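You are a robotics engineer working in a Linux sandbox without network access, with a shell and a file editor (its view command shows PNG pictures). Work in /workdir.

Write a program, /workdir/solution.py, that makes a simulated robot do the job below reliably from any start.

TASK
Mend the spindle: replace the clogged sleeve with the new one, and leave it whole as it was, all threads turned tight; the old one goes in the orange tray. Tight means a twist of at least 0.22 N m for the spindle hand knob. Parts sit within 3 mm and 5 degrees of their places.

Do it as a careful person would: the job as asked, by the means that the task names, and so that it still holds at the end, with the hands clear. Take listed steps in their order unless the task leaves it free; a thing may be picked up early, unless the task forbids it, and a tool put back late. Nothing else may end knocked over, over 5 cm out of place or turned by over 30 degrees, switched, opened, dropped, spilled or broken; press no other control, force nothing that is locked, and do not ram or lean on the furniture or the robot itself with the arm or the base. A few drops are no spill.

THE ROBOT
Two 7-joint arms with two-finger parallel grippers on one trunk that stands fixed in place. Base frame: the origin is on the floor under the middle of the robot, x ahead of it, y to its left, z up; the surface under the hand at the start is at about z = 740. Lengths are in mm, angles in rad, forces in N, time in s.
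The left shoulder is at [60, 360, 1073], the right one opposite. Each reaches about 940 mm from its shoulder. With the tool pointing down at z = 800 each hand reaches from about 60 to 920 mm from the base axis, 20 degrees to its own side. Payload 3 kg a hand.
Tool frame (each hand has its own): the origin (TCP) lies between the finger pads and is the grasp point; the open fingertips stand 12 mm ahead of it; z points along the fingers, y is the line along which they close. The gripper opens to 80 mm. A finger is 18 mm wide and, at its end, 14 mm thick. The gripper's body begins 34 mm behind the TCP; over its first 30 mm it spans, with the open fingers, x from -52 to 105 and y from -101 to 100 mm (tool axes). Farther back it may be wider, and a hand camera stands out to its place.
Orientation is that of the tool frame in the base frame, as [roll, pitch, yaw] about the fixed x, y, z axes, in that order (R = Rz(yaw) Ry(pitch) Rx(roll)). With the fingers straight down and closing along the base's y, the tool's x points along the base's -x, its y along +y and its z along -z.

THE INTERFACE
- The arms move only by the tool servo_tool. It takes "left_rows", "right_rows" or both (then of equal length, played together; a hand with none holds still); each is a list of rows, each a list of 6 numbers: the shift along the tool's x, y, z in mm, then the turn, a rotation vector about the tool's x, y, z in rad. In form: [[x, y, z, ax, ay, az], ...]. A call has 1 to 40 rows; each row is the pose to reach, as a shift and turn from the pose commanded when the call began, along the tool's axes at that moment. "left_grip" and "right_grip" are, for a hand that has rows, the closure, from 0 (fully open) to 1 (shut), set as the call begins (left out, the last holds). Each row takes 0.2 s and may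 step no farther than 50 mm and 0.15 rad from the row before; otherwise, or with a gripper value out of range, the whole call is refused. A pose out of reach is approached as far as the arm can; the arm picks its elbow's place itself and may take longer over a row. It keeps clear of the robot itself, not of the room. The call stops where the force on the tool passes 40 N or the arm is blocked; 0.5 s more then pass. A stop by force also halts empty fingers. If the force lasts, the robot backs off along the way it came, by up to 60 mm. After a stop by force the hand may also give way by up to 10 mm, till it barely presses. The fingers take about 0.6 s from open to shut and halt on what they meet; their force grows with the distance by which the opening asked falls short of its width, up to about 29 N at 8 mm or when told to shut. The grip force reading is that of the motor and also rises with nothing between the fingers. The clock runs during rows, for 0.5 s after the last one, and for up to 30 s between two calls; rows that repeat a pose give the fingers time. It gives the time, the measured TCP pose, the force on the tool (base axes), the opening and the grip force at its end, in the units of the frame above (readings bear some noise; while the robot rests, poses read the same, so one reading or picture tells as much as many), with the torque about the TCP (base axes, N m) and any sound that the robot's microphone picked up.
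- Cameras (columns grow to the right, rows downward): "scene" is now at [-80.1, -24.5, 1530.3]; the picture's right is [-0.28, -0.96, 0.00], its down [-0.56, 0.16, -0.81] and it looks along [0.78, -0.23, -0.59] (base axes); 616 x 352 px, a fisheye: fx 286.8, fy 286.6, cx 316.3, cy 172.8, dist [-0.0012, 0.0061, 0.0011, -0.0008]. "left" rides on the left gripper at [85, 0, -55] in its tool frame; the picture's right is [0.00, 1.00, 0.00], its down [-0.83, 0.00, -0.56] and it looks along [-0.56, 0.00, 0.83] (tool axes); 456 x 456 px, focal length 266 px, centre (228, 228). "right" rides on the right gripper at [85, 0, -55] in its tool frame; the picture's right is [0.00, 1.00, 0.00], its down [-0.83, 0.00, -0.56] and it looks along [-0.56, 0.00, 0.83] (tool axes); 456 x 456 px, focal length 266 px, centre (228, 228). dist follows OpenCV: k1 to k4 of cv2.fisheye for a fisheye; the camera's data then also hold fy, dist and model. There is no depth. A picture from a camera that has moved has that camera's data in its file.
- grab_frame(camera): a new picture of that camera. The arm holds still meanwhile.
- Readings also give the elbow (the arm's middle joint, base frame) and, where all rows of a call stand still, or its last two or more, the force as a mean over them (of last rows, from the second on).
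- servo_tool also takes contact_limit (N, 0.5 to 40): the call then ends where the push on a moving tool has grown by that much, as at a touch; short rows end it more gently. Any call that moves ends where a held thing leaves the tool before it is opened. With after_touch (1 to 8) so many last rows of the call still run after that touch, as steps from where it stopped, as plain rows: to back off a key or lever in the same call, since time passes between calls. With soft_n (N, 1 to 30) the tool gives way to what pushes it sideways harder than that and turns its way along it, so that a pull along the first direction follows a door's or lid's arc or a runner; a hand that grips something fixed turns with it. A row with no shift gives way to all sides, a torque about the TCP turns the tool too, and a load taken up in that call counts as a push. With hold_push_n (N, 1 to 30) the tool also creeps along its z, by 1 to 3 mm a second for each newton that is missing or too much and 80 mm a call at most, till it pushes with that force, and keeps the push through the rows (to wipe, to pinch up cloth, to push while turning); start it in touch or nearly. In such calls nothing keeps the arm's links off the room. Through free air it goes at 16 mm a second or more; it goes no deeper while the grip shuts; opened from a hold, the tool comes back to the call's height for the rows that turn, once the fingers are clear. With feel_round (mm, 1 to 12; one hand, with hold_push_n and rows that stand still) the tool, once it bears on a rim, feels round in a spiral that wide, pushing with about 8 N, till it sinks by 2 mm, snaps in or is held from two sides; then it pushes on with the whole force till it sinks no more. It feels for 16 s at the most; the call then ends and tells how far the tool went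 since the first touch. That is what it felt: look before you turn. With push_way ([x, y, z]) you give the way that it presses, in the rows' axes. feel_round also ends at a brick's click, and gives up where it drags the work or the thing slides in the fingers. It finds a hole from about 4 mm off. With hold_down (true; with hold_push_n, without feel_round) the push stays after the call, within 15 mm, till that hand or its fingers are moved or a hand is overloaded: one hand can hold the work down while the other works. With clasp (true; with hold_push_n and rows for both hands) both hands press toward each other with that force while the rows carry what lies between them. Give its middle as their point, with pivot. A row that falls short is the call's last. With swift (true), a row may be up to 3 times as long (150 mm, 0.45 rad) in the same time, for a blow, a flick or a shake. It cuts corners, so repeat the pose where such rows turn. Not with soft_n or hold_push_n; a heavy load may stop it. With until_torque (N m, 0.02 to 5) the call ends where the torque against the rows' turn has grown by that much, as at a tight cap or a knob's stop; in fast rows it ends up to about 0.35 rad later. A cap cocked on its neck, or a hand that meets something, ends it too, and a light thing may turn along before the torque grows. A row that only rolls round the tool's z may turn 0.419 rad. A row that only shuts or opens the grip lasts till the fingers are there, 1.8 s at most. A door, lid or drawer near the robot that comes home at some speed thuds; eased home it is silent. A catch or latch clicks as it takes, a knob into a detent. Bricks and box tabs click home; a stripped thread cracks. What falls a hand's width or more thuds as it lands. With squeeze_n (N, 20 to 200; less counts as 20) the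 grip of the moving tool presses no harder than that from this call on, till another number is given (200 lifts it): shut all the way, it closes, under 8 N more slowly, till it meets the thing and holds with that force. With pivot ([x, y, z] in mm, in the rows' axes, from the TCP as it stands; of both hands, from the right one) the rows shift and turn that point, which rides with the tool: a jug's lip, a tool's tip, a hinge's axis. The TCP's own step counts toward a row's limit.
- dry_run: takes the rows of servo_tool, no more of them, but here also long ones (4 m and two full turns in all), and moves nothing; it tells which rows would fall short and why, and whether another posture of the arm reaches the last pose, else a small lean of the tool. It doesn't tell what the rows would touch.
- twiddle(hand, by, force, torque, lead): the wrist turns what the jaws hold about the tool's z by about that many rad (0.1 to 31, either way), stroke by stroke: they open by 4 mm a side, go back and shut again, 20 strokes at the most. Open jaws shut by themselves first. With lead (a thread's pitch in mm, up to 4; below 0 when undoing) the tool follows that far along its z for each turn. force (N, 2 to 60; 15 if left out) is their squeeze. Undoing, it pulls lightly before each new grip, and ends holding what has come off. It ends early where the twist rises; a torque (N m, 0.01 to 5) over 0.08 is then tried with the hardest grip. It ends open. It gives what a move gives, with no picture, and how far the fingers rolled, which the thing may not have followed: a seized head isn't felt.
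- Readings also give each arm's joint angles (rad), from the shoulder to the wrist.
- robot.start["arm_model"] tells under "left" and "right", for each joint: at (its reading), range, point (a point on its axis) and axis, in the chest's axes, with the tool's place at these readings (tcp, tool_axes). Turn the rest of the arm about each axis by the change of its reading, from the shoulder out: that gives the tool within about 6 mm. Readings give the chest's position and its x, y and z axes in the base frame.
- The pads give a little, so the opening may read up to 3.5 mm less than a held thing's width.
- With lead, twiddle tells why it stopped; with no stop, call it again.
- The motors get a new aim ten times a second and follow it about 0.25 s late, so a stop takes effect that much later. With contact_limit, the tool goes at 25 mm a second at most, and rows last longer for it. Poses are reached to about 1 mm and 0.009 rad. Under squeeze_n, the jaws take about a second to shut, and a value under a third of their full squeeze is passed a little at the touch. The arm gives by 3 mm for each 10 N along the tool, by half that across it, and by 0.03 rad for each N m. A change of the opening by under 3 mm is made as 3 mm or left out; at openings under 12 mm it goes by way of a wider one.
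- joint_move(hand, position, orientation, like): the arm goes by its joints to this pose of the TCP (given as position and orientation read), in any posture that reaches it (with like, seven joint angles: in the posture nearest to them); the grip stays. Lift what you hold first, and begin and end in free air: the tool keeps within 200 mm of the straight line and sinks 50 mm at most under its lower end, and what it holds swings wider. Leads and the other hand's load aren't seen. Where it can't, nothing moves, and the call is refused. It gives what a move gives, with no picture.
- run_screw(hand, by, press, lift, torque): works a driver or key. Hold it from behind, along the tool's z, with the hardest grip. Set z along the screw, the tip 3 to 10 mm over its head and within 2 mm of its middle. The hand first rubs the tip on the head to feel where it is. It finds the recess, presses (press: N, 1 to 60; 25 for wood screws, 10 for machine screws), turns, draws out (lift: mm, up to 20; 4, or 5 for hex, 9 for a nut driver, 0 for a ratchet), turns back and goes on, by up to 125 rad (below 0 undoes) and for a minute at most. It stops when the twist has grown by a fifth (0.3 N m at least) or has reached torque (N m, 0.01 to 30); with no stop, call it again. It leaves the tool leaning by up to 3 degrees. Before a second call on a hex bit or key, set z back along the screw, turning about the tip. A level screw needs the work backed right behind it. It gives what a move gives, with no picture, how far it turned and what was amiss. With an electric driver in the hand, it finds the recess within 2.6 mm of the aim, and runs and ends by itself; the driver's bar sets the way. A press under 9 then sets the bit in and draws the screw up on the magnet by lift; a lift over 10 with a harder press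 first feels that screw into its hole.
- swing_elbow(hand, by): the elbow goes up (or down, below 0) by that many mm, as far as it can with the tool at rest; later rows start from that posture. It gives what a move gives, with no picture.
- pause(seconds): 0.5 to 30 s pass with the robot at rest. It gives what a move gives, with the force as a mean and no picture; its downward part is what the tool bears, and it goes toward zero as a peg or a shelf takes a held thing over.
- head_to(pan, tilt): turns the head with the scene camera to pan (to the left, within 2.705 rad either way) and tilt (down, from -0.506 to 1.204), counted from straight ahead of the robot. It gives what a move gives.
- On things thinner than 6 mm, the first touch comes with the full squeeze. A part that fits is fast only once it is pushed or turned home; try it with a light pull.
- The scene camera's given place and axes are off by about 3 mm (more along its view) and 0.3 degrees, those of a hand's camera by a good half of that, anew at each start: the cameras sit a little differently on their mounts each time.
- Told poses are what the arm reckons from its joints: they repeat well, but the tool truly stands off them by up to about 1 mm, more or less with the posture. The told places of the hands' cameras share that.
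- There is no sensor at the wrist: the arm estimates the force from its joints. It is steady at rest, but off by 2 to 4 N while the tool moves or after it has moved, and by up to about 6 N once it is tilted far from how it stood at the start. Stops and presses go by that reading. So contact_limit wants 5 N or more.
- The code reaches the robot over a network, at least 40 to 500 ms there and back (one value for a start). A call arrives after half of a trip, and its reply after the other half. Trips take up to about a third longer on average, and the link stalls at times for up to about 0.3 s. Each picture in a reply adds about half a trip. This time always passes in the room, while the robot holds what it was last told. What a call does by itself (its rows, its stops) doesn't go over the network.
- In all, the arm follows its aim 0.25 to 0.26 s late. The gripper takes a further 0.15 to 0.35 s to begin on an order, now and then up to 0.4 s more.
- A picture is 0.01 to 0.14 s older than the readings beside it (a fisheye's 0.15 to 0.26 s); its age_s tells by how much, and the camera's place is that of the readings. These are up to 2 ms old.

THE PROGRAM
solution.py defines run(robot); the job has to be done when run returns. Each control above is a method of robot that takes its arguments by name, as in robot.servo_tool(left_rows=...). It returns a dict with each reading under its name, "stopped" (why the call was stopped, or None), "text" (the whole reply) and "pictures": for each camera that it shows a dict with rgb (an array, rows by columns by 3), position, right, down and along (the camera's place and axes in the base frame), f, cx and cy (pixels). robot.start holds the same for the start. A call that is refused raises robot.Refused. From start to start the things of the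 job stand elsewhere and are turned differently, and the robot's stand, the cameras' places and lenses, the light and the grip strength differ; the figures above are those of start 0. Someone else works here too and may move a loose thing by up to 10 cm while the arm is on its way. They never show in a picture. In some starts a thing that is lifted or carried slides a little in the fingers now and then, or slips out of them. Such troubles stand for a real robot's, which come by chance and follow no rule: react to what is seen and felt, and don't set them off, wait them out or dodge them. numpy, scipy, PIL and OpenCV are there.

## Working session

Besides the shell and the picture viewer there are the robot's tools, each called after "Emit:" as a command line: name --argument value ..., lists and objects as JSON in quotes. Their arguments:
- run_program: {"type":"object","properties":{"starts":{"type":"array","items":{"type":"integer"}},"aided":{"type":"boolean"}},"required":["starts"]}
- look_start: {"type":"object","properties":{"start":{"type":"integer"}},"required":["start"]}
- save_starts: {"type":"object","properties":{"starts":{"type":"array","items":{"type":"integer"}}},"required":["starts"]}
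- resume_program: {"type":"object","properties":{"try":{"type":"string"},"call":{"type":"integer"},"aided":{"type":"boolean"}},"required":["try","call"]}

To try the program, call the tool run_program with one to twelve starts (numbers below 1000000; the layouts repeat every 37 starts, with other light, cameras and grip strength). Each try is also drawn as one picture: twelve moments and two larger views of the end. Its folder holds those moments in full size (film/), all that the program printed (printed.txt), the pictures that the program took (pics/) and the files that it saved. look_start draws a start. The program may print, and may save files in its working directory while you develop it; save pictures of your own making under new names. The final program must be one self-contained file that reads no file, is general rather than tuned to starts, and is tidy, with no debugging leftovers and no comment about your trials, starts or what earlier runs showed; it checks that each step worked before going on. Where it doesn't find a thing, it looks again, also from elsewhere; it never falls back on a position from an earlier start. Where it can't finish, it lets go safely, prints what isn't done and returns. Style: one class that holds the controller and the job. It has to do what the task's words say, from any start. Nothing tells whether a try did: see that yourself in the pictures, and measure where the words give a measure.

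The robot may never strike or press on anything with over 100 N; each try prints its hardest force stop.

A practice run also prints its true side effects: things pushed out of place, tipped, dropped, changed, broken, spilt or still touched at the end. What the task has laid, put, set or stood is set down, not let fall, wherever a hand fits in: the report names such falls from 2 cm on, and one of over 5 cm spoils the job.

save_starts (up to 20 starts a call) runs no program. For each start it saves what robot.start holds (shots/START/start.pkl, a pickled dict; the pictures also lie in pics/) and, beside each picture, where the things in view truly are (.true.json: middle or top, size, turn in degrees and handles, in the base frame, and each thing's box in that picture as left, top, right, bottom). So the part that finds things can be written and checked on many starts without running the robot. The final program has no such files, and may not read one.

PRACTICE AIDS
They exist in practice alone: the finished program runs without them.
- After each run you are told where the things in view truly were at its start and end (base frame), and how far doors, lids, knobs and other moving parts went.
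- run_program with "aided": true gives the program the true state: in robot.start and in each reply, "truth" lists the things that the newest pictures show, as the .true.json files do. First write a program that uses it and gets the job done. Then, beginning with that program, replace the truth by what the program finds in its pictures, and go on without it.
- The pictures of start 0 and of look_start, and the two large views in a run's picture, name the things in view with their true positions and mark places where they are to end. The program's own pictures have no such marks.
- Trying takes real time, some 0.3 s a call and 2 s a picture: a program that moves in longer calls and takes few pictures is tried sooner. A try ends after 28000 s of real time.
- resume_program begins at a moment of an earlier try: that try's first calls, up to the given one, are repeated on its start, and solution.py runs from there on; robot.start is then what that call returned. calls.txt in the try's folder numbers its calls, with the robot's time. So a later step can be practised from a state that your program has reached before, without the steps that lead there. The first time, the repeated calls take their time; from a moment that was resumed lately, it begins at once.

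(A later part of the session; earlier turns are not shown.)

```bash
cd /workdir && sed -n 1,420p src/b_job.py
```

```text
# ---------------------------------------------------------------- the job

class SpindleJob:
    """Controller and job. One hand works at a time while the other is parked.

    A step that goes wrong raises RuntimeError; things are then looked for anew and the step is
    redone. LookupError ends the job.
    """

    def __init__(self, robot):
        self.robot = robot
        self.now = robot.start
        self.hand = self.main = "left"  # the hand that moves, and the one that works at the spindle
        self.aims = {hand: self.pose(hand) for hand in HANDS}
        self.mounts = {camera: np.eye(4) for camera in (*HANDS, "scene")}
        self.whites = {}
        self.places = {}
        self.stack = ["old sleeve", "flange", "collar", "knob"]  # what is on the spindle, from below
        self.held = self.grip = None  # the part in the hand, and its pose in the tool
        self.footing = np.eye(4)  # the frame within the held part on which it is to be set down
        self.least_width = self.pressed = 0.0
        self.free = self.mat = None  # for each cell of the grid, how far it lies inside these areas
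        self.table = True
        self.tight_height = SEATS["knob"]

    # ------------------------------------------------------------ readings and moves

    def reading(self, name):
        return np.array(self.now[f"{self.hand}_{name}"], float)

    def pose(self, hand=None):
        hand = hand or self.hand
        turn = Rotation.from_euler("xyz", self.now[hand + "_orientation"]).as_rotvec()
        return frame(self.now[hand + "_position"], turn)

    def twist(self):
        """The tool's yaw, counted from the middle of the wrist's range."""
        parts = split_pose(self.hand, self.pose())
        return parts[5] - middle_yaw(self.hand, parts[:3])

    def foot_height(self):
        """Height of the held part's foot over the table."""
        return (self.pose() @ self.grip @ self.footing)[2, 3] - TABLE

    def tool_for(self, spot):
        """The tool's pose with which the held part is set down on this spot."""
        return spot @ inverse(self.grip @ self.footing)

    def resting(self, spot):
        """How the held part comes to rest on this spot: set on the edge of its foot, it tips upright."""
        return spot if self.footing[2, 2] > 0.8 else spot @ inverse(self.footing)

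    def call(self, control, **arguments):
        try:
            self.now = {**self.now, **getattr(self.robot, control)(**arguments)}
        except self.robot.Refused as refusal:
            raise RuntimeError(f"a call was refused: {refusal}") from refusal
        return self.now

    def servo(self, rows, opening=None, **options):
        """Play rows from the commanded pose and keep track of it. True unless the call was stopped."""
        options[self.hand + "_rows"] = np.array(rows, float).tolist()
        if opening is not None:
            options[self.hand + "_grip"] = 1 - opening / 80
        stopped = self.call("servo_tool", **options)["stopped"]
        aim = self.aims[self.hand] @ frame(rows[-1][:3], rows[-1][3:])
        miss = as_row(inverse(aim) @ self.pose())
        give = 2.2 + 0.35 * np.linalg.norm(self.reading("force")) + self.pressed
        adrift = np.linalg.norm(miss[:3]) > give or np.linalg.norm(miss[3:]) > 0.05
        self.aims[self.hand] = self.pose() if stopped or adrift else aim
        if stopped:
            self.pressed = 0.0
        if self.held:
            if stopped:
                self.call("pause", seconds=0.8)
            if self.reading("grip_width") < self.least_width:
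                name, self.held = self.held, None
                self.places[name] = self.pose() @ self.grip
                raise RuntimeError(f"the {name} left the fingers")
        return not stopped

    def glide(self, goal, step=35.0, opening=None, **options):
        """Move in a straight line. True unless something stopped the hand."""
        path = path_between(self.hand, self.aims[self.hand], goal, step)
        while path:
            back = inverse(self.aims[self.hand])
            rows = [as_row(back @ pose) for pose in path[:38]]
            rows = rows[:20] if max(np.linalg.norm(row[3:]) for row in rows) > 2.5 else rows
            if not self.servo(rows, opening, **options):
                return False
            path = path[len(rows):] and path_between(self.hand, self.aims[self.hand], goal, step)
        return True

    def rise(self, height, step=12.0):
        return self.glide(within_reach(self.hand, raised(self.aims[self.hand], max(height, 0))), step)

    def settle(self, goal):
        """Go to a pose close by and correct what the arm misses it by."""
        self.glide(goal, 12)
        for _ in range(4):
            miss = as_row(inverse(goal) @ self.pose())
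            if np.linalg.norm(miss[:3] * [1, 1, 0.6]) < 0.6 and np.linalg.norm(miss[3:5]) < 0.005:
                break
            self.aims[self.hand] = goal @ frame(0.7 * miss[:3], 0.7 * miss[3:])
            self.glide(goal, 12)

    def open_jaws(self, opening):
        self.held = None
        self.servo([np.zeros(6)], opening)

    def shut_jaws(self, name, exact=True):
        """Grip a part: a sleeve lightly, anything else with the full force."""
        asked, squeeze = (SLEEVE_PINCH, 20) if "sleeve" in name else (0.0, 200)
        self.servo([np.zeros(6)], asked, squeeze_n=squeeze)
        width = self.reading("grip_width")
        self.least_width = (asked + min(width, GRIPS[name][2])) / 2
        if width < asked + 1 or exact and not -4.5 < width - GRIPS[name][2] < 3:
            raise RuntimeError(f"the jaws did not get the {name}")

    def press(self, depth):
        """Aim this far below the held part's place, so that the yielding arm bears down on it."""
        change, self.pressed = depth - self.pressed, max(depth, self.pressed)
        if change and self.glide(raised(self.aims[self.hand], -change), 4):
            self.pressed = depth

    def comes_free(self):
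        """Pull lightly at the held part: one that is fast holds the hand back."""
        rest, height = self.aims[self.hand], self.pose()[2, 3]
        for lift in (2.5, 4.0, 5.5, 7.0):
            self.glide(raised(rest, lift), 3)
            if self.pose()[2, 3] > height + 1.8:
                return True
            if self.reading("force")[2] < -6:
                break
        self.glide(rest, 4)
        return False

    def cloud(self, without=(), hand=None):
        """Points on everything that a hand has to keep clear of."""
        things = {**self.places, "parked hand": parking_pose(other_hand(hand or self.hand))}
        return np.concatenate([apply(pose, CLOUDS[name]) for name, pose in things.items()
                               if name != self.held and name not in without])

    def lift_elbow(self):
        """Keep the elbow at the top of its circle, where the planning expects it."""
        sag = arm_posture(self.hand, self.pose())[1][2] - self.reading("elbow")[2]
        if sag > 25:
            self.call("swing_elbow", hand=self.hand, by=float(sag - 5))

    def travel(self, goal):
        """Move to a pose by the lowest way that keeps arm, hand and load clear of everything."""
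        hand, start, cloud = self.hand, self.aims[self.hand], self.cloud()
        load = (self.held, self.grip) if self.held else None
        width = self.reading("grip_width") if load else 80
        ends = [(end[:3, 3], clearance(hand, end, cloud, width, load)[0]) for end in (start, goal)]

        def spare(pose):
            needed = min(30, *(gap + 0.25 * np.linalg.norm(pose[:3, 3] - end) for end, gap in ends))
            return clearance(hand, pose, cloud, width, load)[0] - needed + 3

        routes = []
        lowest = max(start[2, 3], goal[2, 3]) if load else max(min(start[2, 3], goal[2, 3]), TABLE + 95)
        for level in np.arange(min(lowest, 1160), 1161, 25):
            stops = [within_reach(hand, raised(end, max(0, level - end[2, 3]))) for end in (start, goal)]
            stops = [start, *stops, goal]
            worst = min(spare(pose) for a, b in zip(stops, stops[1:]) for pose in path_between(hand, a, b, 15))
            routes.append((min(worst, 0), -level, stops))
            if worst >= 0:
                break
        stops = max(routes, key=lambda route: route[:2])[2]
        step, opening = (25, None) if load else (40, 80)
        for before, stop in zip(stops, stops[1:]):
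            if not np.allclose(before, stop, atol=1e-3):
                self.lift_elbow()
                if not self.glide(stop, step, opening):
                    raise RuntimeError("the arm met something on its way")
        if np.linalg.norm(self.pose()[:3, 3] - goal[:3, 3]) > 10:
            raise RuntimeError("the arm fell short")

    def use(self, hand):
        if hand != self.hand:
            self.travel(parking_pose(self.hand))
            self.hand = hand

    # ------------------------------------------------------------ looking over the table

    def look(self, camera=None, at_load=False):
        """A new view, with the fingers blanked out, and the held part too unless it is wanted."""
        camera = camera or self.hand
        picture = self.call("grab_frame", camera=camera)["pictures"][camera]
        if camera not in self.whites:
            self.whites[camera] = white_of(picture["rgb"])
        view = make_view(picture, self.whites[camera])
        view["pose"] = view["pose"] @ self.mounts[camera]
        view["open"][[0, -1]] = view["open"][:, [0, -1]] = 0
        if camera in HANDS:
            view["open"][-16:] = 0
            jaw = self.reading("grip_width") / 2
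            for side in (-1, 1):
                pad = lattice([-9, 9], side * (jaw + np.array([1, 15])), [-10, 10])
                shank = np.r_[lattice([-11, 11], side * (jaw + np.array([4, 18])), [0]),
                              lattice([-14, 14], side * (jaw + np.array([5, 42])), [-45])]
                blank_out(view, apply(self.pose(), pad))
                blank_out(view, apply(self.pose(), shank))
            if self.held and not at_load:
                blank_out(view, apply(self.pose() @ self.grip, CLOUDS[self.held]))
        return view

    def bodies(self, without=()):
        return [(name, pose) for name, pose in self.places.items()
                if name in SHAPES and name != self.held and name not in without]

    def lookers(self):
        """The hands that are free to go and look, the moving one first."""
        return [self.hand] if self.held else [self.hand, other_hand(self.hand)]

    def survey(self, stations):
        """Views of the table from high up by the hands, and one by the head."""
        views = []
        for hand in self.lookers():
            self.use(hand)
            for x, y, yaw in stations:
                self.travel(frame((x, y * HANDS[hand], 1130), (0, 0, yaw * HANDS[hand])) @ DOWN)
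                views.append(self.look())
        self.travel(parking_pose(self.hand))
        self.call("head_to", pan=0.0, tilt=0.85)
        return views + [self.look("scene")]

    def views_of(self, point, height=170.0):
        """Two close views of a point on the table, some way apart."""
        options = []
        for hand in self.lookers():
            cloud = self.cloud(hand=hand)
            for level in (height, height + 80, min(height + 200, 400)):
                for yaw in np.arange(8) * np.pi / 4:
                    above = frame((*point[:2], TABLE + level), (0, 0, yaw)) @ DOWN
                    wanted = [above @ frame((0, side, 0)) for side in (-45, 45)]
                    pair = [within_reach(hand, pose) for pose in wanted]
                    rating = min(merit(hand, pose, cloud, 80) - 0.3 * np.linalg.norm(pose - ideal)
                                 for pose, ideal in zip(pair, wanted))
                    options.append((rating - 0.1 * level + 8 * (hand == self.hand), hand, pair))
        _, hand, pair = max(options, key=lambda option: option[0])
        self.use(hand)
        views = []
        for pose in pair:
            self.travel(pose)
            views.append(self.look())
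        return views

    def likely_places(self, name, views, count=1, allowed=True):
        """Where these views show the thing's colours, the likeliest place first."""
        yaws = {"tray": np.arange(36) * np.pi / 36, "leaflet": np.arange(120) * np.pi / 60}.get(name, [0.0])
        reach = np.min([grid_distance(shoulder(hand)) for hand in HANDS], 0)
        allowed = allowed & self.table & (reach < (1200 if name == "leaflet" else 960))
        if name in SEATS and "leaflet" in self.places:
            local = apply(inverse(self.places["leaflet"]), np.dstack([GRID, 0 * reach]))
            allowed &= (np.abs(local[..., 0]) > 215) | (local[..., 1] < -96) | (local[..., 1] > 400)
        least = {"stand": 0.35, "tray": 0.4, "leaflet": 0.24}.get(name, 0.08)
        return [pose for score, pose in match_pattern(views, PATTERNS[name], yaws, allowed, count)
                if score > least]

    def candidates(self, name, last, count=1):
        """Yield places where the thing may be: first round where it was last, then all over the table."""
        views = self.views_of(last, 300)
        yield from self.likely_places(name, views, count, grid_distance(last) < 160)
        for stations in STATIONS:
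            views += self.survey(stations)
            yield from self.likely_places(name, views, count)
        raise LookupError(f"the {name} was not found")

    def find_things(self):
        """Find the stand, the tray, the new sleeve and the leaflet, and the room on the table."""
        views = []
        for stations in STATIONS:
            views += self.survey(stations)
            for name in ("leaflet", "stand", "tray", "new sleeve"):
                for pose in self.likely_places(name, views):
                    self.places[name] = pose
            if len(self.places) == 4:
                break
        for name in ("stand", "tray"):
            if name not in self.places:
                raise LookupError(f"the {name} was not found")
        self.move_spindle(self.places["stand"])
        for view in views:
            for name in ("stand", "leaflet"):
                if name in self.places:
                    blank_out(view, apply(self.places[name], CLOUDS[name]))
        level = np.dstack([GRID, np.full(GRID.shape[:2], TABLE)])
        mat, bare = (colour_share(views, colour, level)[0] for colour in ("mat", "white"))
        _, patches = cv2.connectedComponents((cv2.blur(mat + bare, (2, 2)) > 0.5).astype(np.uint8), None, 4)
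        near = grid_distance(self.places["stand"][:3, 3]) < 200
        table = patches == np.argmax(np.bincount(patches[near], minlength=2)[1:]) + 1
        self.free, self.mat = (cv2.distanceTransform(area.astype(np.uint8), cv2.DIST_L2, 5) * GRID_STEP
                               for area in (table, table & (mat > bare)))
        outline = cv2.convexHull(cv2.findNonZero(table.astype(np.uint8)))
        self.table = cv2.fillConvexPoly(np.zeros(table.shape, np.uint8), outline, 1) > 0

    def search_tray(self):
        self.places["tray"] = next(self.candidates("tray", self.places["tray"][:3, 3]))

    def search_stand(self):
        stand = self.places["stand"]
        self.move_spindle(frame(next(self.candidates("stand", stand[:3, 3]))[:3, 3] - stand[:3, 3]) @ stand)

    def search_part(self, name):
        """Find a loose part anew and measure how it rests."""
        last = middle_of(name, self.places.pop(name, self.places["stand"]))[:3, 3]
        if self.locate(name, last):
            return
        tried = [last]
        for place in self.candidates(name, last, 3):
            if min(np.linalg.norm((place[:3, 3] - point)[:2]) for point in tried) > 15:
                tried.append(place[:3, 3])
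                if self.locate(name, tried[-1]):
                    return

    # ------------------------------------------------------------ measuring by eye

    def mount_doubt(self):
        """How far the moving hand's camera may be off: only that of the main hand has been measured."""
        return np.array([1, 1, 2, 0, 0, 0]) * (self.hand != self.main)

    def locate(self, name, point):
        """Fit a part, however it may rest, near a point. True if it is there."""
        views, others, trials = self.views_of(point), self.bodies([name]), []
        for rest in resting_poses(name):
            pose = frame((*point[:2], TABLE)) @ rest
            score, shift = slide_search(views, [(name, pose)], others, 22)
            trials.append((score, shift @ pose))
        fits, spin = [], 0.3 * (name == "knob")
        for _, pose in sorted(trials, key=lambda trial: -trial[0])[:6]:
            agreed, motion, _ = fit_edges(views, [(name, pose)], others, middle_of(name, pose),
                                          (6, 6, 6, 0.2, 0.2, spin))
            floor = lowest_point(name, motion @ pose)
            fits.append((agreed - 0.04 * max(0, -2 - floor, floor - 16), raised(motion @ pose, max(0, -floor))))
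        agreed, pose = max(fits, key=lambda fit: fit[0])
        taken = any(np.linalg.norm((middle_of(*other) - middle_of(name, pose))[:3, 3]) < 15 for other in others)
        if agreed < 0.5 or taken or name in ("knob", "collar") and not shows_colour(views, name, pose):
            return False
        if pose[2, 2] > 0.99 and pose[2, 3] < TABLE + 6:
            upright = frame((*pose[:2, 3], TABLE), (0, 0, np.arctan2(pose[1, 0], pose[0, 0])))
            rival, motion, _ = fit_edges(views, [(name, upright)], others, upright, (3, 3, 0, 0, 0, spin),
                                         self.mount_doubt())
            pose = motion @ upright if rival > agreed - 0.08 else pose
        self.places[name] = pose
        return True

    def sight_part(self, name, view):
        """Bring the known pose of a loose part up to date. Returns how far off it was."""
        pose, others = self.places[name], self.bodies([name])
        turns = np.arange(-2, 2) * SIXTH / 4 if name == "knob" else [0.0]
        _, shift, turn = max(((*slide_search([view], [(name, pose @ yawed(turn))], others, 10), turn)
                              for turn in turns), key=lambda trial: trial[0])
        start = shift @ pose @ yawed(turn)
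        loose = 0.0 if is_standing(pose) else 1.0
        freedom = (3, 3, 0.5 * loose, 0.02 * loose, 0.02 * loose, 0.2 * (name == "knob"))
        agreed, motion, _ = fit_edges([view], [(name, start)], others, middle_of(name, start), freedom,
                                      self.mount_doubt())
        if agreed < 0.42:
            raise RuntimeError(f"the {name} is not where it was")
        self.places[name] = motion @ start
        return np.linalg.norm(self.places[name][:3, 3] - pose[:3, 3])

    def move_spindle(self, stand):
        """Note the stand's pose; the parts on it follow."""
        motion = stand @ inverse(self.places["stand"])
        self.places["stand"] = stand
        for name in self.stack:
            known = self.places.get(name)
            self.places[name] = raised(stand, SEATS[name]) if known is None else motion @ known

    def sight_spindle(self, view, reach=8, doubtful=None):
        """Bring the spindle's place up to date. Returns how far off it was.

        The knob and a doubtful part only count as hiding what lies under them.
        """
        before, sure, cover = self.places["stand"], [], []
        for name in ("stand", *self.stack):
            if name != self.held:
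                (cover if name in ("knob", doubtful) else sure).append((name, self.places[name]))
        shift = slide_search([view], sure, cover, reach)[1]
        sure, cover = ([(name, shift @ pose) for name, pose in group] for group in (sure, cover))
        agreed, motion, _ = fit_edges([view], sure, cover, shift @ before, (3, 3, 0, 0, 0, 0))
        if agreed < 0.4:
            raise RuntimeError("the spindle is not where it was")
        self.move_spindle(motion @ shift @ before)
        return np.linalg.norm(self.places["stand"][:3, 3] - before[:3, 3])

    def sight_mounted(self, name, view, anywhere=False):
        """Measure a part on the spindle, near its known height or anywhere along the shaft.

        Returns its height over its seat, or None if it is not there.
        """
        stand, others = self.places["stand"], self.bodies([name])
        heights = self.places[name][2, 3] - TABLE + np.array([-2, 0, 2])
        if anywhere:
            heights = np.arange(SEATS[name], entry_height(name) + 1, 2)
        sideways, spin, turns = (0.3, 0.3, np.arange(8) * SIXTH / 8) if name == "knob" else (1.5, 0.0, [0.0])
        pose = max((raised(stand, height) @ yawed(turn) for height in heights for turn in turns),
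                   key=lambda start: slide_search([view], [(name, start)], others, 0)[0])
        agreed, motion, _ = fit_edges([view], [(name, pose)], others, pose, (sideways, sideways, 2, 0, 0, spin))
        pose = motion @ pose
        offset = pose[:3, 3] - stand[:3, 3]
        if agreed < 0.48 or np.hypot(*offset[:2]) > 2.5:
            return None
        self.places[name] = pose
        return offset[2] - SEATS[name]

    def sight_load(self, view, loose=False):
        """Fit the held part in the fingers. Returns the fit and the part's pose in the tool.

        It may have sunk; that it has also swung is believed only if this fits clearly better.
        """
        tool, fits = self.pose(), []
        level = frame(tool[:3, 3]) @ yawed(np.arctan2(tool[1, 1], tool[0, 1]) - np.pi / 2)
        for sunk, swing in [(0, None), (4, None), (8, None), (12, None),
                            (0, 0), (3, 0.15), (3, -0.15), (3, 0.3), (3, -0.3)]:
```

```bash
cd /workdir && sed -n 420,800p src/b_job.py
```

```text
                            (0, 0), (3, 0.15), (3, -0.15), (3, 0.3), (3, -0.3)]:
            start = raised(level @ frame(turn=(0, swing or 0, 0)) @ inverse(level) @ tool @ self.grip, -sunk)
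            stiff = swing is None and not loose
            freedom = (0.15, 0.3, 3, 0.002, 0.002, 0) if stiff else (2, 1, 3, 0.003, 0.1, 0)
            agreed, motion, _ = fit_edges([view], [(self.held, start)], [], level, freedom)
            fits.append((agreed + 0.14 * stiff - 0.003 * sunk, inverse(tool) @ motion @ start))
            if agreed > 0.66:
                break
        return max(fits, key=lambda fit: fit[0])

    def check_load(self):
        """Look whether the held part has slid in the fingers and allow for it. True if it has."""
        agreed, grip = self.sight_load(self.look(at_load=True))
        change = as_row(inverse(self.grip) @ grip)
        slid = agreed > 0.5 and (np.linalg.norm(change[:3]) > 1.0 or np.linalg.norm(change[3:]) > 0.035)
        if slid:
            self.grip = grip
        return slid

    def view_spindle(self, height, twist):
        """A view from straight above the spindle."""
        place = self.places["stand"][:3, 3]
        above = frame((*place[:2], TABLE + height), (0, 0, middle_yaw(self.hand, place) + twist)) @ DOWN
        self.travel(within_reach(self.hand, above))
        return self.look()

    def find_spindle(self, doubtful=None):
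        """Measure the spindle from above, looking for it if it has been moved."""
        for _ in range(4):
            view = self.view_spindle(220 if self.held else 190, 0.8)
            try:
                if self.sight_spindle(view, 20, doubtful) < 4:
                    return view
            except RuntimeError:
                hand = self.hand
                self.search_stand()
                self.use(hand)
        raise LookupError("the spindle could not be measured")

    def calibrate(self):
        """Choose the hand for the spindle; measure the spindle and that hand's camera from all round."""
        for _ in range(3):
            stand = self.places["stand"]
            ratings = {hand: min(merit(hand, frame((*stand[:2, 3], TABLE + height),
                                                   (0, 0, middle_yaw(hand, stand[:3, 3]))) @ DOWN,
                                       self.cloud(["stand", *self.stack], hand), 80) for height in (95, 150))
                       + 0.02 * HANDS[hand] * stand[1, 3] for hand in HANDS}
            self.main = max(ratings, key=ratings.get)
            self.use(self.main)
            self.find_spindle()
            if np.linalg.norm(self.places["stand"][:3, 3] - stand[:3, 3]) < 30 and self.fit_mount(
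                    [self.view_spindle(*place) for place in CALIBRATION]):
                return
        raise LookupError("the spindle could not be measured")

    def fit_mount(self, views):
        """Fit the spindle's place and the camera's mount to views from all round. True if they agree."""
        spindle = [(name, self.places[name]) for name in ("stand", *self.stack) if name != "knob"]
        shifts = np.concatenate([slide_search([view], spindle, [], 20)[1][:2, 3] for view in views[:4]])
        effects = np.concatenate([np.c_[np.eye(2), -view["pose"][:2, :2]] for view in views[:4]])
        guess = np.linalg.lstsq(effects, shifts, rcond=None)[0]
        stand, first = frame((*guess[:2], 0)) @ self.places["stand"], frame((*guess[2:], 0))
        views = [{**view, "pose": view["pose"] @ first} for view in views]
        stand = max((stand @ yawed(turn) for turn in np.arange(12) * SIXTH / 12), key=lambda pose: slide_search(
            views[:4], [("knob", raised(pose, SEATS["knob"]))], [], 1.2)[0])
        spindle = [(name, raised(stand, SEATS.get(name, 0))) for name in ("stand", *self.stack)]
        agreed, motion, mount = fit_edges(views, spindle, [], stand, (3, 3, 0, 0, 0, 0.2),
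                                          (2, 2, 2, 0.003, 0.003, 0.003))
        if agreed < 0.55:
            return False
        self.places.update({name: motion @ pose for name, pose in spindle})
        self.mounts[self.hand] = self.mounts[self.hand] @ first @ mount
        return True

    # ------------------------------------------------------------ choosing grips and places

    def best_grip(self, hand, name, pose, holds, without=()):
        """The best of these holds for a hand on a part, as (merit, part's pose in the tool, part's pose)."""
        cloud, opening = self.cloud([name, *without], hand), wide_for(name, pose)
        return max(((merit(hand, end @ way @ hold, cloud, opening) - 0.3 * (hold[2, 3] - holds[0][2, 3]),
                     inverse(way @ hold), end)
                    for end, way in ways_round(name, pose, holds) for hold in holds), key=lambda option: option[0])

    def best_hand(self, name, holds):
        """The hand that can best take a loose part in one of these holds, as (merit, hand)."""
        return max((self.best_grip(hand, name, self.places[name], holds)[0], hand) for hand in HANDS)

    def best_setting(self, hand, name, grip, seat, without=(), count=12):
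        """The best turn in which to stand a part with this grip on a seat, as (merit, part's pose)."""
        cloud = self.cloud([name, *without], hand)
        poses = [seat @ yawed(turn) for turn in np.arange(count) * 2 * np.pi / count]
        return max(((merit(hand, pose @ inverse(grip), cloud, wide_for(name)), pose) for pose in poses),
                   key=lambda option: option[0])

    def best_spot(self, taker, holds):
        """Where on the table to stand the held part, so that `taker` can take it in one of these holds."""
        name, radius = self.held, SHAPES[self.held]["radius"]
        cells = np.argwhere(self.free[::2, ::2] > radius + 12) * 2
        spots, on_mat = GRID[tuple(cells.T)], self.mat[tuple(cells.T)] > radius + 8
        cloud = self.cloud(["parked hand"])
        room = cdist(spots, cloud[cloud[:, 2] < TABLE + 70, :2]).min(1) - radius
        away = np.linalg.norm(spots - self.places["stand"][:2, 3], axis=1)
        liking = (25 if name == "flange" else 10) * on_mat + 0.3 * np.minimum(room, 50) - 0.12 * away
        liking += 2 * np.minimum(self.free[tuple(cells.T)] - radius - 30, 0)
        for hand in (self.hand, taker):
            reach = np.linalg.norm(spots - shoulder(hand)[:2], axis=1)
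            liking -= np.where(reach > 880, np.inf, 0.15 * np.maximum(reach - 690, 0))
            liking -= 0.3 * np.maximum(420 - reach, 0)
        if "sleeve" not in name:
            liking += 8 * np.clip(HANDS[self.main] * spots[:, 1] / 100, -1, 1)
        liking[(room < 22) | (away < 95 + radius)] = -np.inf
        liking[np.linalg.norm(spots - self.places["tray"][:2, 3], axis=1) < 80] = -np.inf
        if "leaflet" in self.places:
            liking[apply(inverse(self.places["leaflet"]), np.c_[spots, away])[:, 1] > -96] -= 60
        best, cloud = (-np.inf, None), self.cloud()
        for k in np.argsort(-liking):
            if liking[k] + 58 < best[0] or liking[k] == -np.inf:
                break
            turns = [frame((*spots[k], TABLE), (0, 0, turn)) for turn in np.arange(6) * SIXTH]
            options = sorted(((merit(self.hand, self.tool_for(spot), cloud, wide_for(name)), spot) for spot in turns),
                             key=lambda option: -option[0])
            for rating, spot in options[:6 if is_fallen(name, self.resting(turns[0])) else 1]:
                if rating > 0 and rating + liking[k] > best[0]:
                    pose = self.resting(spot)
                    wanted = holds if is_standing(pose) else holds_for(name, pose)
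                    rating = min(rating, self.best_grip(taker, name, pose, wanted)[0])
                    if rating > 0 and rating + liking[k] > best[0]:
                        best = (rating + liking[k], spot)
        if best[1] is None:
            raise RuntimeError(f"there is no room to stand the {name}")
        return best[1]

    def tray_setting(self, hand, grip):
        return self.best_setting(hand, "old sleeve", grip, raised(self.places["tray"], 4), ["tray"])

    def tray_plan(self):
        """The hand that puts the old sleeve in the tray, and the holds in which it can do so."""
        holds = LOOSE["old sleeve"][:5]
        ratings = {hand: [self.tray_setting(hand, inverse(hold))[0] for hold in holds] for hand in HANDS}
        hand = max(HANDS, key=lambda hand: ratings[hand][0] + 12 * (hand == self.main))
        least = min(20, max(ratings[hand]))
        return hand, [hold for hold, rating in zip(holds, ratings[hand]) if rating >= least]

    # ------------------------------------------------------------ taking and setting down

    def grasp(self, hand, name, holds):
        """Go to a part on the spindle or the table, look at it from close by and grip it."""
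        self.use(hand)
        mounted = name in self.stack
        spindle = ["stand", *self.stack] if mounted else []
        for _ in range(4):
            rating, grip, pose = self.best_grip(hand, name, self.places[name], holds, spindle)
            if rating < 0:
                raise RuntimeError(f"the {name} cannot be reached")
            self.places[name], way = pose, way_up(pose)
            above = max(30, TABLE + SHAFT_TOP + 25 - (pose @ inverse(grip))[2, 3]) if mounted else 55
            self.travel(within_reach(hand, frame(above * way) @ pose @ inverse(grip)))
            view = self.look()
            if (self.sight_spindle(view) if mounted else self.sight_part(name, view)) < 4:
                break
        if mounted and self.sight_mounted(name, view) is None:
            raise RuntimeError(f"the {name} is not on the spindle")
        pose = self.places[name]
        if mounted:
            pose = nearest_turn(pose, self.pose() @ grip, SIXTH if name == "knob" else 0.01)
            pose[:2, 3] = self.places["stand"][:2, 3]
        tool = pose @ inverse(grip)
        self.glide(frame(min(above, 25) * way) @ tool, 12, wide_for(name, pose))
        self.glide(tool, 5, contact_limit=9)
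        if np.linalg.norm(self.pose()[:3, 3] - tool[:3, 3]) > 3:
            raise RuntimeError(f"the fingers met something above the {name}")
        self.settle(tool)
        upright = mounted or is_standing(pose)
        self.shut_jaws(name, upright and holds is EXACT[name])
        self.measure_grip(name, upright)
        if holds is FALLEN.get(name):
            self.footing = footing(name, np.array([np.sin(RIGHTING), 0, -np.cos(RIGHTING)]) @ self.grip[:3, :3])
        else:
            self.footing = np.eye(4) if pose[2, 2] > 0.7 else footing(name, pose[2, :3])

    def measure_grip(self, name, upright):
        """Measure how a part that has just been gripped sits in the jaws."""
        tool = self.pose()
        grip = inverse(tool) @ self.places[name]
        grip[1, 3] -= apply(grip, [0, 0, GRIPS[name][0]])[1]
        self.held, self.grip = name, grip
        view = self.look(at_load=True)
        if upright:
            motion = fit_edges([view], [(name, tool @ grip)], self.bodies(), frame(tool[:3, 3]), (1, 1, 0, 0, 0, 0))[1]
            self.grip = inverse(tool) @ motion @ tool @ grip
        else:
            self.grip = self.sight_load(view, True)[1]

    def take(self, hand, name, holds):
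        """Grip a part and lift it clear of the spindle or the table."""
        self.grasp(hand, name, holds)
        lift = 25 * way_up(self.places[name])
        if name in self.stack:
            if name == "knob":
                self.unscrew()
            self.stack.remove(name)
            lift = (0, 0, SHAFT_TOP + 12 - self.foot_height())
        if not self.glide(frame(lift) @ self.aims[hand], 5):
            raise RuntimeError(f"the {name} does not come free")

    def hand_over(self):
        """Pass a part that is held by its foot to the other hand, which then has it by its top."""
        name, giver, taker = self.held, self.hand, other_hand(self.hand)
        self.travel(meeting_pose(giver, 150, 0, -np.pi / 2))
        self.check_load()
        slant = np.arctan2(-self.grip[0, 2], self.grip[2, 2])
        self.glide(meeting_pose(giver, 0, np.pi / 2 - slant, -np.pi / 2), 25)
        part, waiting = self.pose() @ self.grip, meeting_pose(taker, 120, np.pi / 2, 0)
        tool = nearest_turn(part, waiting @ inverse(EXACT[name][0]), SIXTH if name == "knob" else 0.01) @ EXACT[name][0]
        self.hand, self.held = taker, None
        try:
            self.glide(waiting, opening=wide_for(name) + 10)
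            self.glide(tool @ frame((0, 0, -30)), 15)
            self.glide(tool, 4, contact_limit=10)
            self.shut_jaws(name, False)
        except RuntimeError:
            self.withdraw(80)
            self.hand, self.held = giver, name
            raise
        grip, self.hand = inverse(self.pose()) @ part, giver
        self.withdraw(80)
        self.hand, self.held, self.grip, self.footing = taker, name, grip, np.eye(4)
        self.glide(meeting_pose(taker, 150, 0, 0), 25)
        self.grip = self.sight_load(self.look(at_load=True), True)[1]

    def withdraw(self, opening):
        """Open the jaws, draw back from the other hand and park."""
        self.open_jaws(opening)
        self.glide(self.aims[self.hand] @ frame((0, 0, -120)), 15)
        self.glide(parking_pose(self.hand))

    def let_go(self, pose):
        """Ease off and open the jaws, leaving the held part at this pose, and rise clear of it."""
        name = self.held
        self.glide(raised(self.pose(), 0.7))
        self.open_jaws(wide_for(name))
        self.places[name] = pose
        self.rise(max(45, (TABLE + SHAFT_TOP + 25) * (name in self.stack) - self.pose()[2, 3]))

    def set_down(self, spot):
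        """Lower the held part from just above this spot and let go. False if something is in its way."""
        name, upright = self.held, self.footing[2, 2] > 0.999
        for _ in range(3):
            self.check_load()
            self.glide(raised(self.tool_for(spot), 12), 5, contact_limit=8)
            self.glide(raised(self.tool_for(spot), -1.5), 2, contact_limit=6)
            if self.foot_height() > spot[2, 3] - TABLE + 2.5:
                self.check_load()
            if self.foot_height() < spot[2, 3] - TABLE + (4 if upright else 12):
                self.let_go(self.resting(spot))
                if upright:
                    self.sight_part(name, self.look())
                else:
                    self.search_part(name)
                return True
            self.rise(15)
        return False

    def put_aside(self, taker, holds):
        """Set the held part on a free spot of the table."""
        name = self.held
        self.check_load()
        for _ in range(4):
            spot = self.best_spot(taker, holds)
            self.travel(raised(self.tool_for(spot), 30))
            around = apply(spot, ring(SHAPES[name]["radius"] + 6, 0, 24))
            if covers(self.look(), ("mat", "white"), around, 0.5) and self.set_down(spot):
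                return
            self.free[grid_distance(spot[:3, 3]) < 60] = 0
        raise RuntimeError(f"no free spot was found for the {name}")

    def put_in_tray(self):
        self.check_load()
        rating, pose = self.tray_setting(self.hand, self.grip)
        if rating < 0:
            raise RuntimeError("the tray is out of this hand's reach")
        self.travel(raised(self.tool_for(pose), 55))
        floor = apply(self.places["tray"], PATTERNS["tray"][0][2])
        if not covers(self.look(), ("orange",), floor, 0.7) or not self.set_down(pose):
            raise RuntimeError("the tray is not where it was")

    def in_tray(self, name):
        middle = apply(inverse(self.places["tray"]), middle_of(name, self.places[name])[:3, 3])
        return bool(np.all(np.abs(middle) < (45, 55, 38)))

    # ------------------------------------------------------------ work on the spindle

    def over_shaft(self, turn, height, trial=0):
        """Tool pose that holds the part upright on the spindle's axis, its foot at this height.

        Later trials lie on a spiral round the axis.
        """
        aside = 0.45 * np.sqrt(trial) * np.array([np.cos(2.4 * trial), np.sin(2.4 * trial)])
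        return frame((*(self.places["stand"][:2, 3] + aside), TABLE + height), (0, 0, turn)) @ inverse(self.grip)

    def line_up(self, turn, height):
        """Hold the part over the shaft, checking both by eye."""
        for _ in range(4):
            self.settle(self.over_shaft(turn, height))
            slid = self.check_load()
            if self.sight_spindle(self.look()) < 1.0 and not slid:
                break
        self.settle(self.over_shaft(turn, height))

    def bring_over_shaft(self, twist=None):
        """Carry the held part over the shaft. Returns the turn about the axis in which it is held."""
        self.check_load()
        stand = frame(self.places["stand"][:3, 3])
        pose = self.best_setting(self.hand, self.held, self.grip, raised(stand, SEATS[self.held]),
                                 ["stand", *self.stack], 24)[1]
        turn = np.arctan2(pose[1, 0], pose[0, 0])
        if twist is not None:
            turn += middle_yaw(self.hand, stand[:3, 3]) + twist - split_pose(self.hand, pose @ inverse(self.grip))[5]
        self.travel(self.over_shaft(turn, SHAFT_TOP + 25))
        self.check_load()
        self.sight_spindle(self.look(), 14)
        self.line_up(turn, SHAFT_TOP + 5)
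        return turn

    def lowest_foot(self):
        """How low the held part can be brought on the spindle."""
        return max(SEATS[self.held], SLEEVE_STOP - inverse(self.grip)[2, 3])

    def is_down(self):
        """Whether the held part has come down that far, allowing for its having slid in the fingers."""
        if self.foot_height() > self.lowest_foot() + 2:
            self.check_load()
        return self.foot_height() < self.lowest_foot() + 2

    def lower_sleeve(self, turn):
        """Lower the sleeve over the drum; where it catches, lift it a little and try just beside."""
        self.glide(self.over_shaft(turn, DRUM_TOP + 8), 4, contact_limit=8)
        self.line_up(turn, DRUM_TOP + 5)
        for trial in range(24):
            if trial:
                self.glide(self.over_shaft(turn, self.foot_height() + 2, trial), 3)
            self.glide(self.over_shaft(turn, self.lowest_foot() - 0.8, trial), 2, contact_limit=6 + trial / 3)
            if self.is_down():
                return True
        return False

    def lower_ring(self, turn):
        """Lower the flange or the collar along the shaft, feeling round wherever it catches."""
        self.glide(self.over_shaft(turn, self.lowest_foot() - 0.8), 2, contact_limit=6)
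        for _ in range(5):
            if self.is_down():
                return True
            self.servo([np.zeros(6)] * 2, hold_push_n=6, feel_round=4, push_way=(-self.pose()[2, :3]).tolist())
            self.aims[self.hand] = self.pose()
        return self.is_down()

    def slip_on(self):
        """Put the held sleeve, flange or collar on the spindle, down to its seat."""
        name = self.held
        lower = self.lower_sleeve if "sleeve" in name else self.lower_ring
        if not lower(self.bring_over_shaft()):
            raise RuntimeError(f"the {name} does not go on")
        self.stack.append(name)
        self.let_go(raised(self.places["stand"], SEATS[name]))
        view = self.look()
        self.sight_spindle(view, doubtful=name)
        if self.sight_mounted(name, view) is None or not self.is_seated(name):
            raise RuntimeError(f"the {name} is not on its seat")

    def is_seated(self, name):
        return name in self.stack and abs(self.places[name][2, 3] - TABLE - SEATS[name]) < 2.5

    def turn_knob(self, angle, step, **options):
        """Turn the held knob about the spindle's axis, following the thread. True unless stopped."""
        axis = frame((*self.places["stand"][:2, 3], 0))
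        count = int(np.ceil(abs(angle) / step))
        for done in range(0, count, 40):
            aim, rows = self.aims[self.hand], []
            for part in np.arange(1, min(40, count - done) + 1) * angle / count:
                rise = part * PITCH / (2 * np.pi)
                if step > 0.15:
```

```bash
cd /workdir && sed -n '800,$p' src/b_job.py; cat src/c_debug.py; cat build.sh ed.py lg.sh
```

```text
                if step > 0.15:
                    rows.append(np.array([0, 0, -rise, 0, 0, -part]))
                else:
                    goal = raised(axis @ yawed(part) @ inverse(axis) @ aim, rise)
                    rows.append(np.r_[(inverse(aim) @ goal)[:3, 3], part * aim[2, :3]])
            if not self.servo(rows, **options):
                return False
        return True

    def regrip_knob(self, twist):
        """Let go of the knob on its thread, roll to about this twist and grip it again.

        Returns the knob's height over its seat.
        """
        self.places["knob"] = raised(self.places["stand"], self.foot_height())
        self.open_jaws(wide_for("knob"))
        angle = SIXTH * np.trunc((twist - self.twist()) / SIXTH + 0.04 * np.sign(twist))
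        if angle:
            count = int(abs(angle) / 0.4) + 1
            self.servo([np.array([0, 0, 0, 0, 0, -angle * k / count]) for k in range(1, count + 1)])
        view = self.look()
        self.sight_spindle(view, 3)
        rise = self.sight_mounted("knob", view)
        if rise is None:
            raise RuntimeError("the knob is not on the shaft")
        knob = nearest_turn(self.places["knob"], self.pose() @ inverse(EXACT["knob"][0]), SIXTH)
        knob[:2, 3] = self.places["stand"][:2, 3]
        self.settle(knob @ EXACT["knob"][0])
        self.shut_jaws("knob")
        self.held, self.grip = "knob", inverse(self.pose()) @ knob
        return rise

    def unscrew(self):
        """Undo the held knob till it is off its thread. The first turn presses the stand down."""
        if self.foot_height() < SHAFT_TOP - 3 or not self.comes_free():
            highest, idle = -np.inf, 0
            while idle < 3:
                rise = self.regrip_knob(-ROLL_RANGE)
                highest, idle = max(highest, rise), (idle + 1) * (rise < highest + 0.4)
                if rise < 0.7:
                    self.tight_height = SEATS["knob"] + rise
                    self.press(8)
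                    self.turn_knob(SIXTH, 0.1)
                    self.press(0)
                self.turn_knob(ROLL_RANGE - self.twist(), 0.4)
                if rise > 4 and self.comes_free():
                    break
            else:
                raise RuntimeError("the knob does not come off")

    def start_thread(self):
        """Set the held knob on the shaft and turn it till its thread has caught."""
        for trial in range(6):
            turn = self.bring_over_shaft(ROLL_RANGE)
            self.glide(self.over_shaft(turn, SHAFT_TOP - 3.5, 2 * trial), 1.0, contact_limit=6)
            self.press(3)
            self.turn_knob(-2 * ROLL_RANGE, 0.14)
            self.press(0)
            if not self.comes_free():
                self.stack.append("knob")
                return
            self.rise(20, 5)
        raise RuntimeError("the knob's thread does not catch")

    def tighten(self):
        """Run the held knob down its thread and twist it home."""
        lowest, idle = np.inf, 0
        while idle < 4:
            left = (self.regrip_knob(ROLL_RANGE) + SEATS["knob"] - self.tight_height) / PITCH * 2 * np.pi
            lowest, idle = min(lowest, left), (idle + 1) * (left > lowest - 1.5)
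            quick = min(left - 3.5, self.twist() + ROLL_RANGE)
            if quick > 0.3:
                self.turn_knob(-quick, 0.4)
            while self.twist() + ROLL_RANGE > 0.8:
                if self.turn_knob(0.6 - ROLL_RANGE - self.twist(), 0.07, until_torque=0.4):
                    break
                if self.twist_home():
                    self.let_go(self.pose() @ self.grip)
                    return
        raise RuntimeError("the knob does not get tight")

    def twist_home(self):
        """Turn on in small steps while the twist grows. True once it is well over what is asked."""
        twists, tight = [], False
        self.press(7)
        for count in range(1, int((self.twist() + ROLL_RANGE) / 0.04)):
            self.turn_knob(-0.04, 0.1)
            twists.append(self.reading("ft_torque")[2])
            tight = count >= 4 and np.mean(twists[-4:]) > 0.55
            if tight or count >= 7 and np.mean(twists[-4:]) < 0.25:
                break
        self.press(0)
        return tight

    # ------------------------------------------------------------ the steps

    def fetch(self, name, hand, holds):
        """Get a part into a hand in one of these holds.

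        One that cannot be taken so where it lies is first stood on a better spot.
        """
        for _ in range(0 if name in self.stack else 4):
            pose = self.places[name]
            others = holds_for(name, pose)
            rating, helper = self.best_hand(name, others)
            if rating < 10 and is_fallen(name, pose):
                others = PINCHES[name]
                rating, helper = self.best_hand(name, others)
            if "sleeve" in name or is_standing(pose):
                if self.best_grip(hand, name, pose, holds)[0] > np.clip(rating - 10, 0, 25):
                    break
            self.take(helper, name, others)
            if is_upturned(name, pose):
                self.hand_over()
            self.put_aside(hand, holds)
        self.take(hand, name, holds)

    def remove(self, name):
        if name in self.stack:
            self.take(self.main, name, EXACT[name])
            self.put_aside(self.main, EXACT[name])

    def scrap(self, name):
        hand, holds = self.tray_plan()
        if name in self.stack:
            self.take(self.main, name, EXACT[name])
            if hand != self.main:
                self.put_aside(hand, holds)
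        if not self.held and not self.in_tray(name):
            self.fetch(name, hand, holds)
        if self.held:
            self.put_in_tray()

    def mount(self, name):
        if not self.is_seated(name):
            self.fetch(name, self.main, EXACT[name])
            self.slip_on()

    def fasten(self, name):
        if name in self.stack:
            self.grasp(self.main, name, EXACT[name])
            if self.comes_free():
                self.stack.remove(name)
                self.rise(20, 5)
        else:
            self.fetch(name, self.main, EXACT[name])
        if name not in self.stack:
            self.start_thread()
        self.tighten()
        view = self.find_spindle()
        if self.sight_mounted(name, view) is None or not self.is_seated(name):
            raise RuntimeError("the knob is not down on the collar")

    def confirm_scrapped(self, name):
        self.search_tray()
        self.search_part(name)
        self.scrap(name)

    def back_off(self):
        """Let go of anything that is fast and rise clear of the spindle."""
        self.press(0)
        if self.held and (self.held in self.stack or not self.comes_free()):
            self.places[self.held] = self.pose() @ self.grip
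            self.held = None
        if not self.held:
            self.open_jaws(min(80, self.reading("grip_width") + 20))
        clear = SHAFT_TOP + 25 - (self.foot_height() if self.held else self.pose()[2, 3] - TABLE)
        near = np.linalg.norm(self.pose()[:2, 3] - self.places["stand"][:2, 3]) < 60
        self.rise(max(clear * near, 30), 8)

    def recover(self, name):
        """Free the hand, then see anew where the spindle is, and whether the part is on it or where else."""
        stand = self.places["stand"]
        self.back_off()
        if self.held:
            if self.hand == self.main:
                self.find_spindle()
            self.put_aside(self.hand, LOOSE[name])
        last = self.places.get(name, stand)
        self.stack = [part for part in self.stack if part != name]
        on_top = all(SEATS[part] < SEATS[name] for part in self.stack)
        if on_top:
            self.stack.append(name)
            self.places[name] = raised(self.places["stand"], SEATS[name])
        self.use(self.main)
        view = self.find_spindle(name)
        if on_top and self.sight_mounted(name, view, anywhere=True) is None:
            self.stack.remove(name)
        if name not in self.stack:
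            self.places[name] = last
            self.search_part(name)
        if name == "old sleeve":
            self.search_tray()
        if np.linalg.norm(self.places["stand"][:3, 3] - stand[:3, 3]) > 30:
            self.calibrate()

    def attempt(self, step, name):
        for count in range(9):
            try:
                if count:
                    self.recover(name)
                return step(name)
            except RuntimeError as trouble:
                print(f"Trouble: {trouble}.")
        raise LookupError(f"the {name} could not be dealt with")

    def leave(self):
        """Set down what the hand still holds, and park."""
        try:
            if self.held:
                self.back_off()
            if self.held:
                self.put_aside(self.hand, LOOSE[self.held])
        except RuntimeError as trouble:
            print(f"Trouble: {trouble}.")
        if self.held:
            depth, self.held = self.foot_height(), None
            self.glide(raised(self.aims[self.hand], -depth), 4, contact_limit=8)
        self.open_jaws(80)
        self.rise(1130 - self.pose()[2, 3], 25)
        self.glide(parking_pose(self.hand))

    def run(self):
        steps = [(self.remove, "knob"), (self.remove, "collar"), (self.remove, "flange"),
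                 (self.scrap, "old sleeve"), (self.mount, "new sleeve"), (self.mount, "flange"),
                 (self.mount, "collar"), (self.fasten, "knob"), (self.confirm_scrapped, "old sleeve")]
        try:
            for self.hand in HANDS:
                self.leave()
            self.find_things()
            self.calibrate()
            self.search_part("new sleeve")
            while steps:
                self.attempt(*steps[0])
                del steps[0]
            self.travel(parking_pose(self.hand))
        except (LookupError, RuntimeError) as trouble:
            print(f"Stopping: {trouble}. Not done:",
                  ", ".join(f"{step.__name__.replace('_', ' ')} {name}" for step, name in steps) or "parking")
            self.leave()
        else:
            print("The new sleeve is on, the knob is tight and the old sleeve is in the tray.")


def run(robot):
    SpindleJob(robot).run()


import pickle as _pk, time as _time, traceback as _tb, functools as _ft
_TN={'stand':'sanding spindle stand','old sleeve':'clogged sleeve','new sleeve':'new sleeve','flange':'top flange','collar':'brass spacing collar','knob':'spindle hand knob','tray':'orange tray','leaflet':'spindle leaflet'}
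_LOG=open('log.txt','w'); _D={'n':0,'depth':0,'job':None}; _VIEWS=[]; _CALLS=[]
np.set_printoptions(precision=2,suppress=True,linewidth=250)
def _w(*a): _LOG.write('  '*_D['depth']+' '.join(str(x) for x in a)+'\n'); _LOG.flush()
def _short(x):
    if isinstance(x,np.ndarray) and x.shape==(4,4): return 'T'+str(np.round(x[:3,3],1))+str(np.round(x[:3,2],3))
    if isinstance(x,dict): return 'view'
    if isinstance(x,np.ndarray) and x.size>20: return 'arr'
    if isinstance(x,list) and x and isinstance(x[0],np.ndarray): return '[%d holds]'%len(x)
    if isinstance(x,(tuple,list)): return '('+','.join(_short(y) for y in x[:4])+')'
    if isinstance(x,(float,np.floating)): return '%.2f'%x
    return str(x)
def _trace(name):
    f=getattr(SpindleJob,name)
    @_ft.wraps(f)
    def g(s,*a,**k):
        _w('>',name,*[_short(x) for x in a],k or ''); _D['depth']+=1
        try: r=f(s,*a,**k)
        except Exception as e:
            _D['depth']-=1; _w('!',name,repr(e)); raise
        _D['depth']-=1
        if r is not None: _w('<',name,_short(r))
        return r
    setattr(SpindleJob,name,g)
for _n in [n for n in vars(SpindleJob) if not n.startswith('_') and n not in ('reading','pose','twist','call','servo','glide','cloud','look','bodies','best_grip','best_setting','tray_setting','lift_elbow','lookers','rise','lowest_foot','is_seated','candidates','press','over_shaft','foot_height','open_jaws','shut_jaws','attempt','use','move_spindle','run','settle','mount_doubt','resting','tool_for','xx')]: _trace(_n)
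_call=SpindleJob.call
def _c(s,control,**a):
    _D['job']=s; r=_call(s,control,**a); _D['n']+=1; h=s.hand
    o={k:v for k,v in a.items() if not k.endswith('rows')}; rows=a.get(h+'_rows')
    known=('t:','left_','right_','chest','head pan','left joints','right joints','stopped in')
    extra=' | '.join(l[:260] for l in r['text'].split('\n') if l and not l.startswith(known))
    if control!='grab_frame':
        _w('#%d t%.0f'%(_D['n'],r['t']),h[0],control if rows is None else '%dr'%len(rows),o or '',r[h+'_position'],'tw %.2f'%s.twist(),'F',r[h+'_force'],'Tz',r[h+'_ft_torque'][2],'w',r[h+'_grip_width'],r[h+'_finger_force'],('STOP '+r['stopped'][:120]) if r['stopped'] else '',extra)
    _CALLS.append((_D['n'],h,r[h+'_joint angles'],r[h+'_position'],r[h+'_orientation'],r[h+'_elbow']))
    return r
SpindleJob.call=_c
_look=SpindleJob.look
def _l(s,camera=None,at_load=False):
    v=_look(s,camera,at_load); T={t['name']:t for t in s.now.get('truth',[])}
    msg=''
    for n,tn in _TN.items():
        if tn in T and n in SHAPES and (n in s.places or n==s.held):
            P=s.pose()@s.grip if n==s.held else s.places[n]; hh={'knob':13.5,'stand':60}.get(n,SHAPES[n]['height']/2)
            e=apply(P,[0,0,hh])-T[tn]['centre']
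            if np.linalg.norm(e)>2 or n==s.held or T[tn].get('tilt') or n=='stand': msg+=' %s e%s tilt%s yaw%s;'%(n,np.round(e,1),T[tn].get('tilt'),T[tn].get('yaw'))
    _w('#%d look'%_D['n'],camera or s.hand,msg)
    _VIEWS.append(dict(n=_D['n'],cam=camera or s.hand,mount=s.mounts[camera or s.hand],tool=s.pose(),w=float(s.reading('grip_width')),places=dict(s.places),stack=list(s.stack),held=s.held,grip=s.grip,bias=None,truth=T,white=s.whites[camera or s.hand],at_load=at_load))
    return v
SpindleJob.look=_l
_fit=fit_edges
def fit_edges(views,bodies,others,pivot,freedom,*a,**k):
    r=_fit(views,bodies,others,pivot,freedom,*a,**k)
    _w('fit',[b[0] for b in bodies],'q %.2f'%r[0],as_row(inverse(pivot)@r[1]@pivot)*[1,1,1,57.3,57.3,57.3],(as_row(r[2])*[1,1,1,1e3,1e3,1e3]) if a and np.any(a[0]) else '')
    return r
_run=run
def run(robot):
    t0=_time.process_time()
    try: _run(robot)
    except Exception as e:
        _w(_tb.format_exc()); print('FAILED',repr(e)[:200])
    print('cpu %.0f'%(_time.process_time()-t0))
    _pk.dump(dict(views=_VIEWS,calls=_CALLS,model=robot.start.get('arm_model')),open('log.pkl','wb'))
#!/bin/bash
cd /workdir
if [ "$1" = final ]; then cat src/a_head.py src/b_job.py > solution.py; else cat src/a_head.py src/b_job.py src/c_debug.py $1 > solution.py; fi
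cat src/a_head.py src/b_job.py > core.py
python -m py_compile solution.py && wc -l core.py
def edit(path,*pairs):
    s=open(path).read()
    for a,b in pairs:
        assert s.count(a)==1,(s.count(a),a[:80])
        s=s.replace(a,b)
    open(path,'w').write(s)
def method(name,text,path='/workdir/src/b_job.py'):
    """replace a whole method"""
    import re
    s=open(path).read()
    i=s.index('    def %s('%name)
    m=re.search(r'\n(    def |    # ----|\ndef )',s[i+5:])
    j=i+5+m.start()
    s=s[:i]+text.strip('\n')+'\n'+s[j:] if text.strip() else s[:i]+s[j+1:]
    open(path,'w').write(s)
A='/workdir/src/a_head.py'; B='/workdir/src/b_job.py'; C='/workdir/src/c_debug.py'
#!/bin/bash
# usage: lg.sh run start from-pattern [nlines] [fit]
f=runs/$1_start$2/log.txt
if [ -z "$5" ]; then awk -v p="$3" '$0~p{f=1} f' $f | grep -v "^ *fit \["; else awk -v p="$3" '$0~p{f=1} f' $f; fi | sed -e "s/{'[a-z]*_grip': 0.0} //" -e "s/'[a-z]*_grip'/g/" -e "s/'contact_limit'/cl/" -e 's/STOP stopped in row \([0-9]*\) ([a-z]* hand): the force on the tool changed.*/STOP\1 touch/' -e 's/^ *//' | grep -v -E "^> (sight_load|check_load|sight_spindle|sight_part|sight_seated)" | cut -c1-${W:-170} | head -${4:-60}
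```

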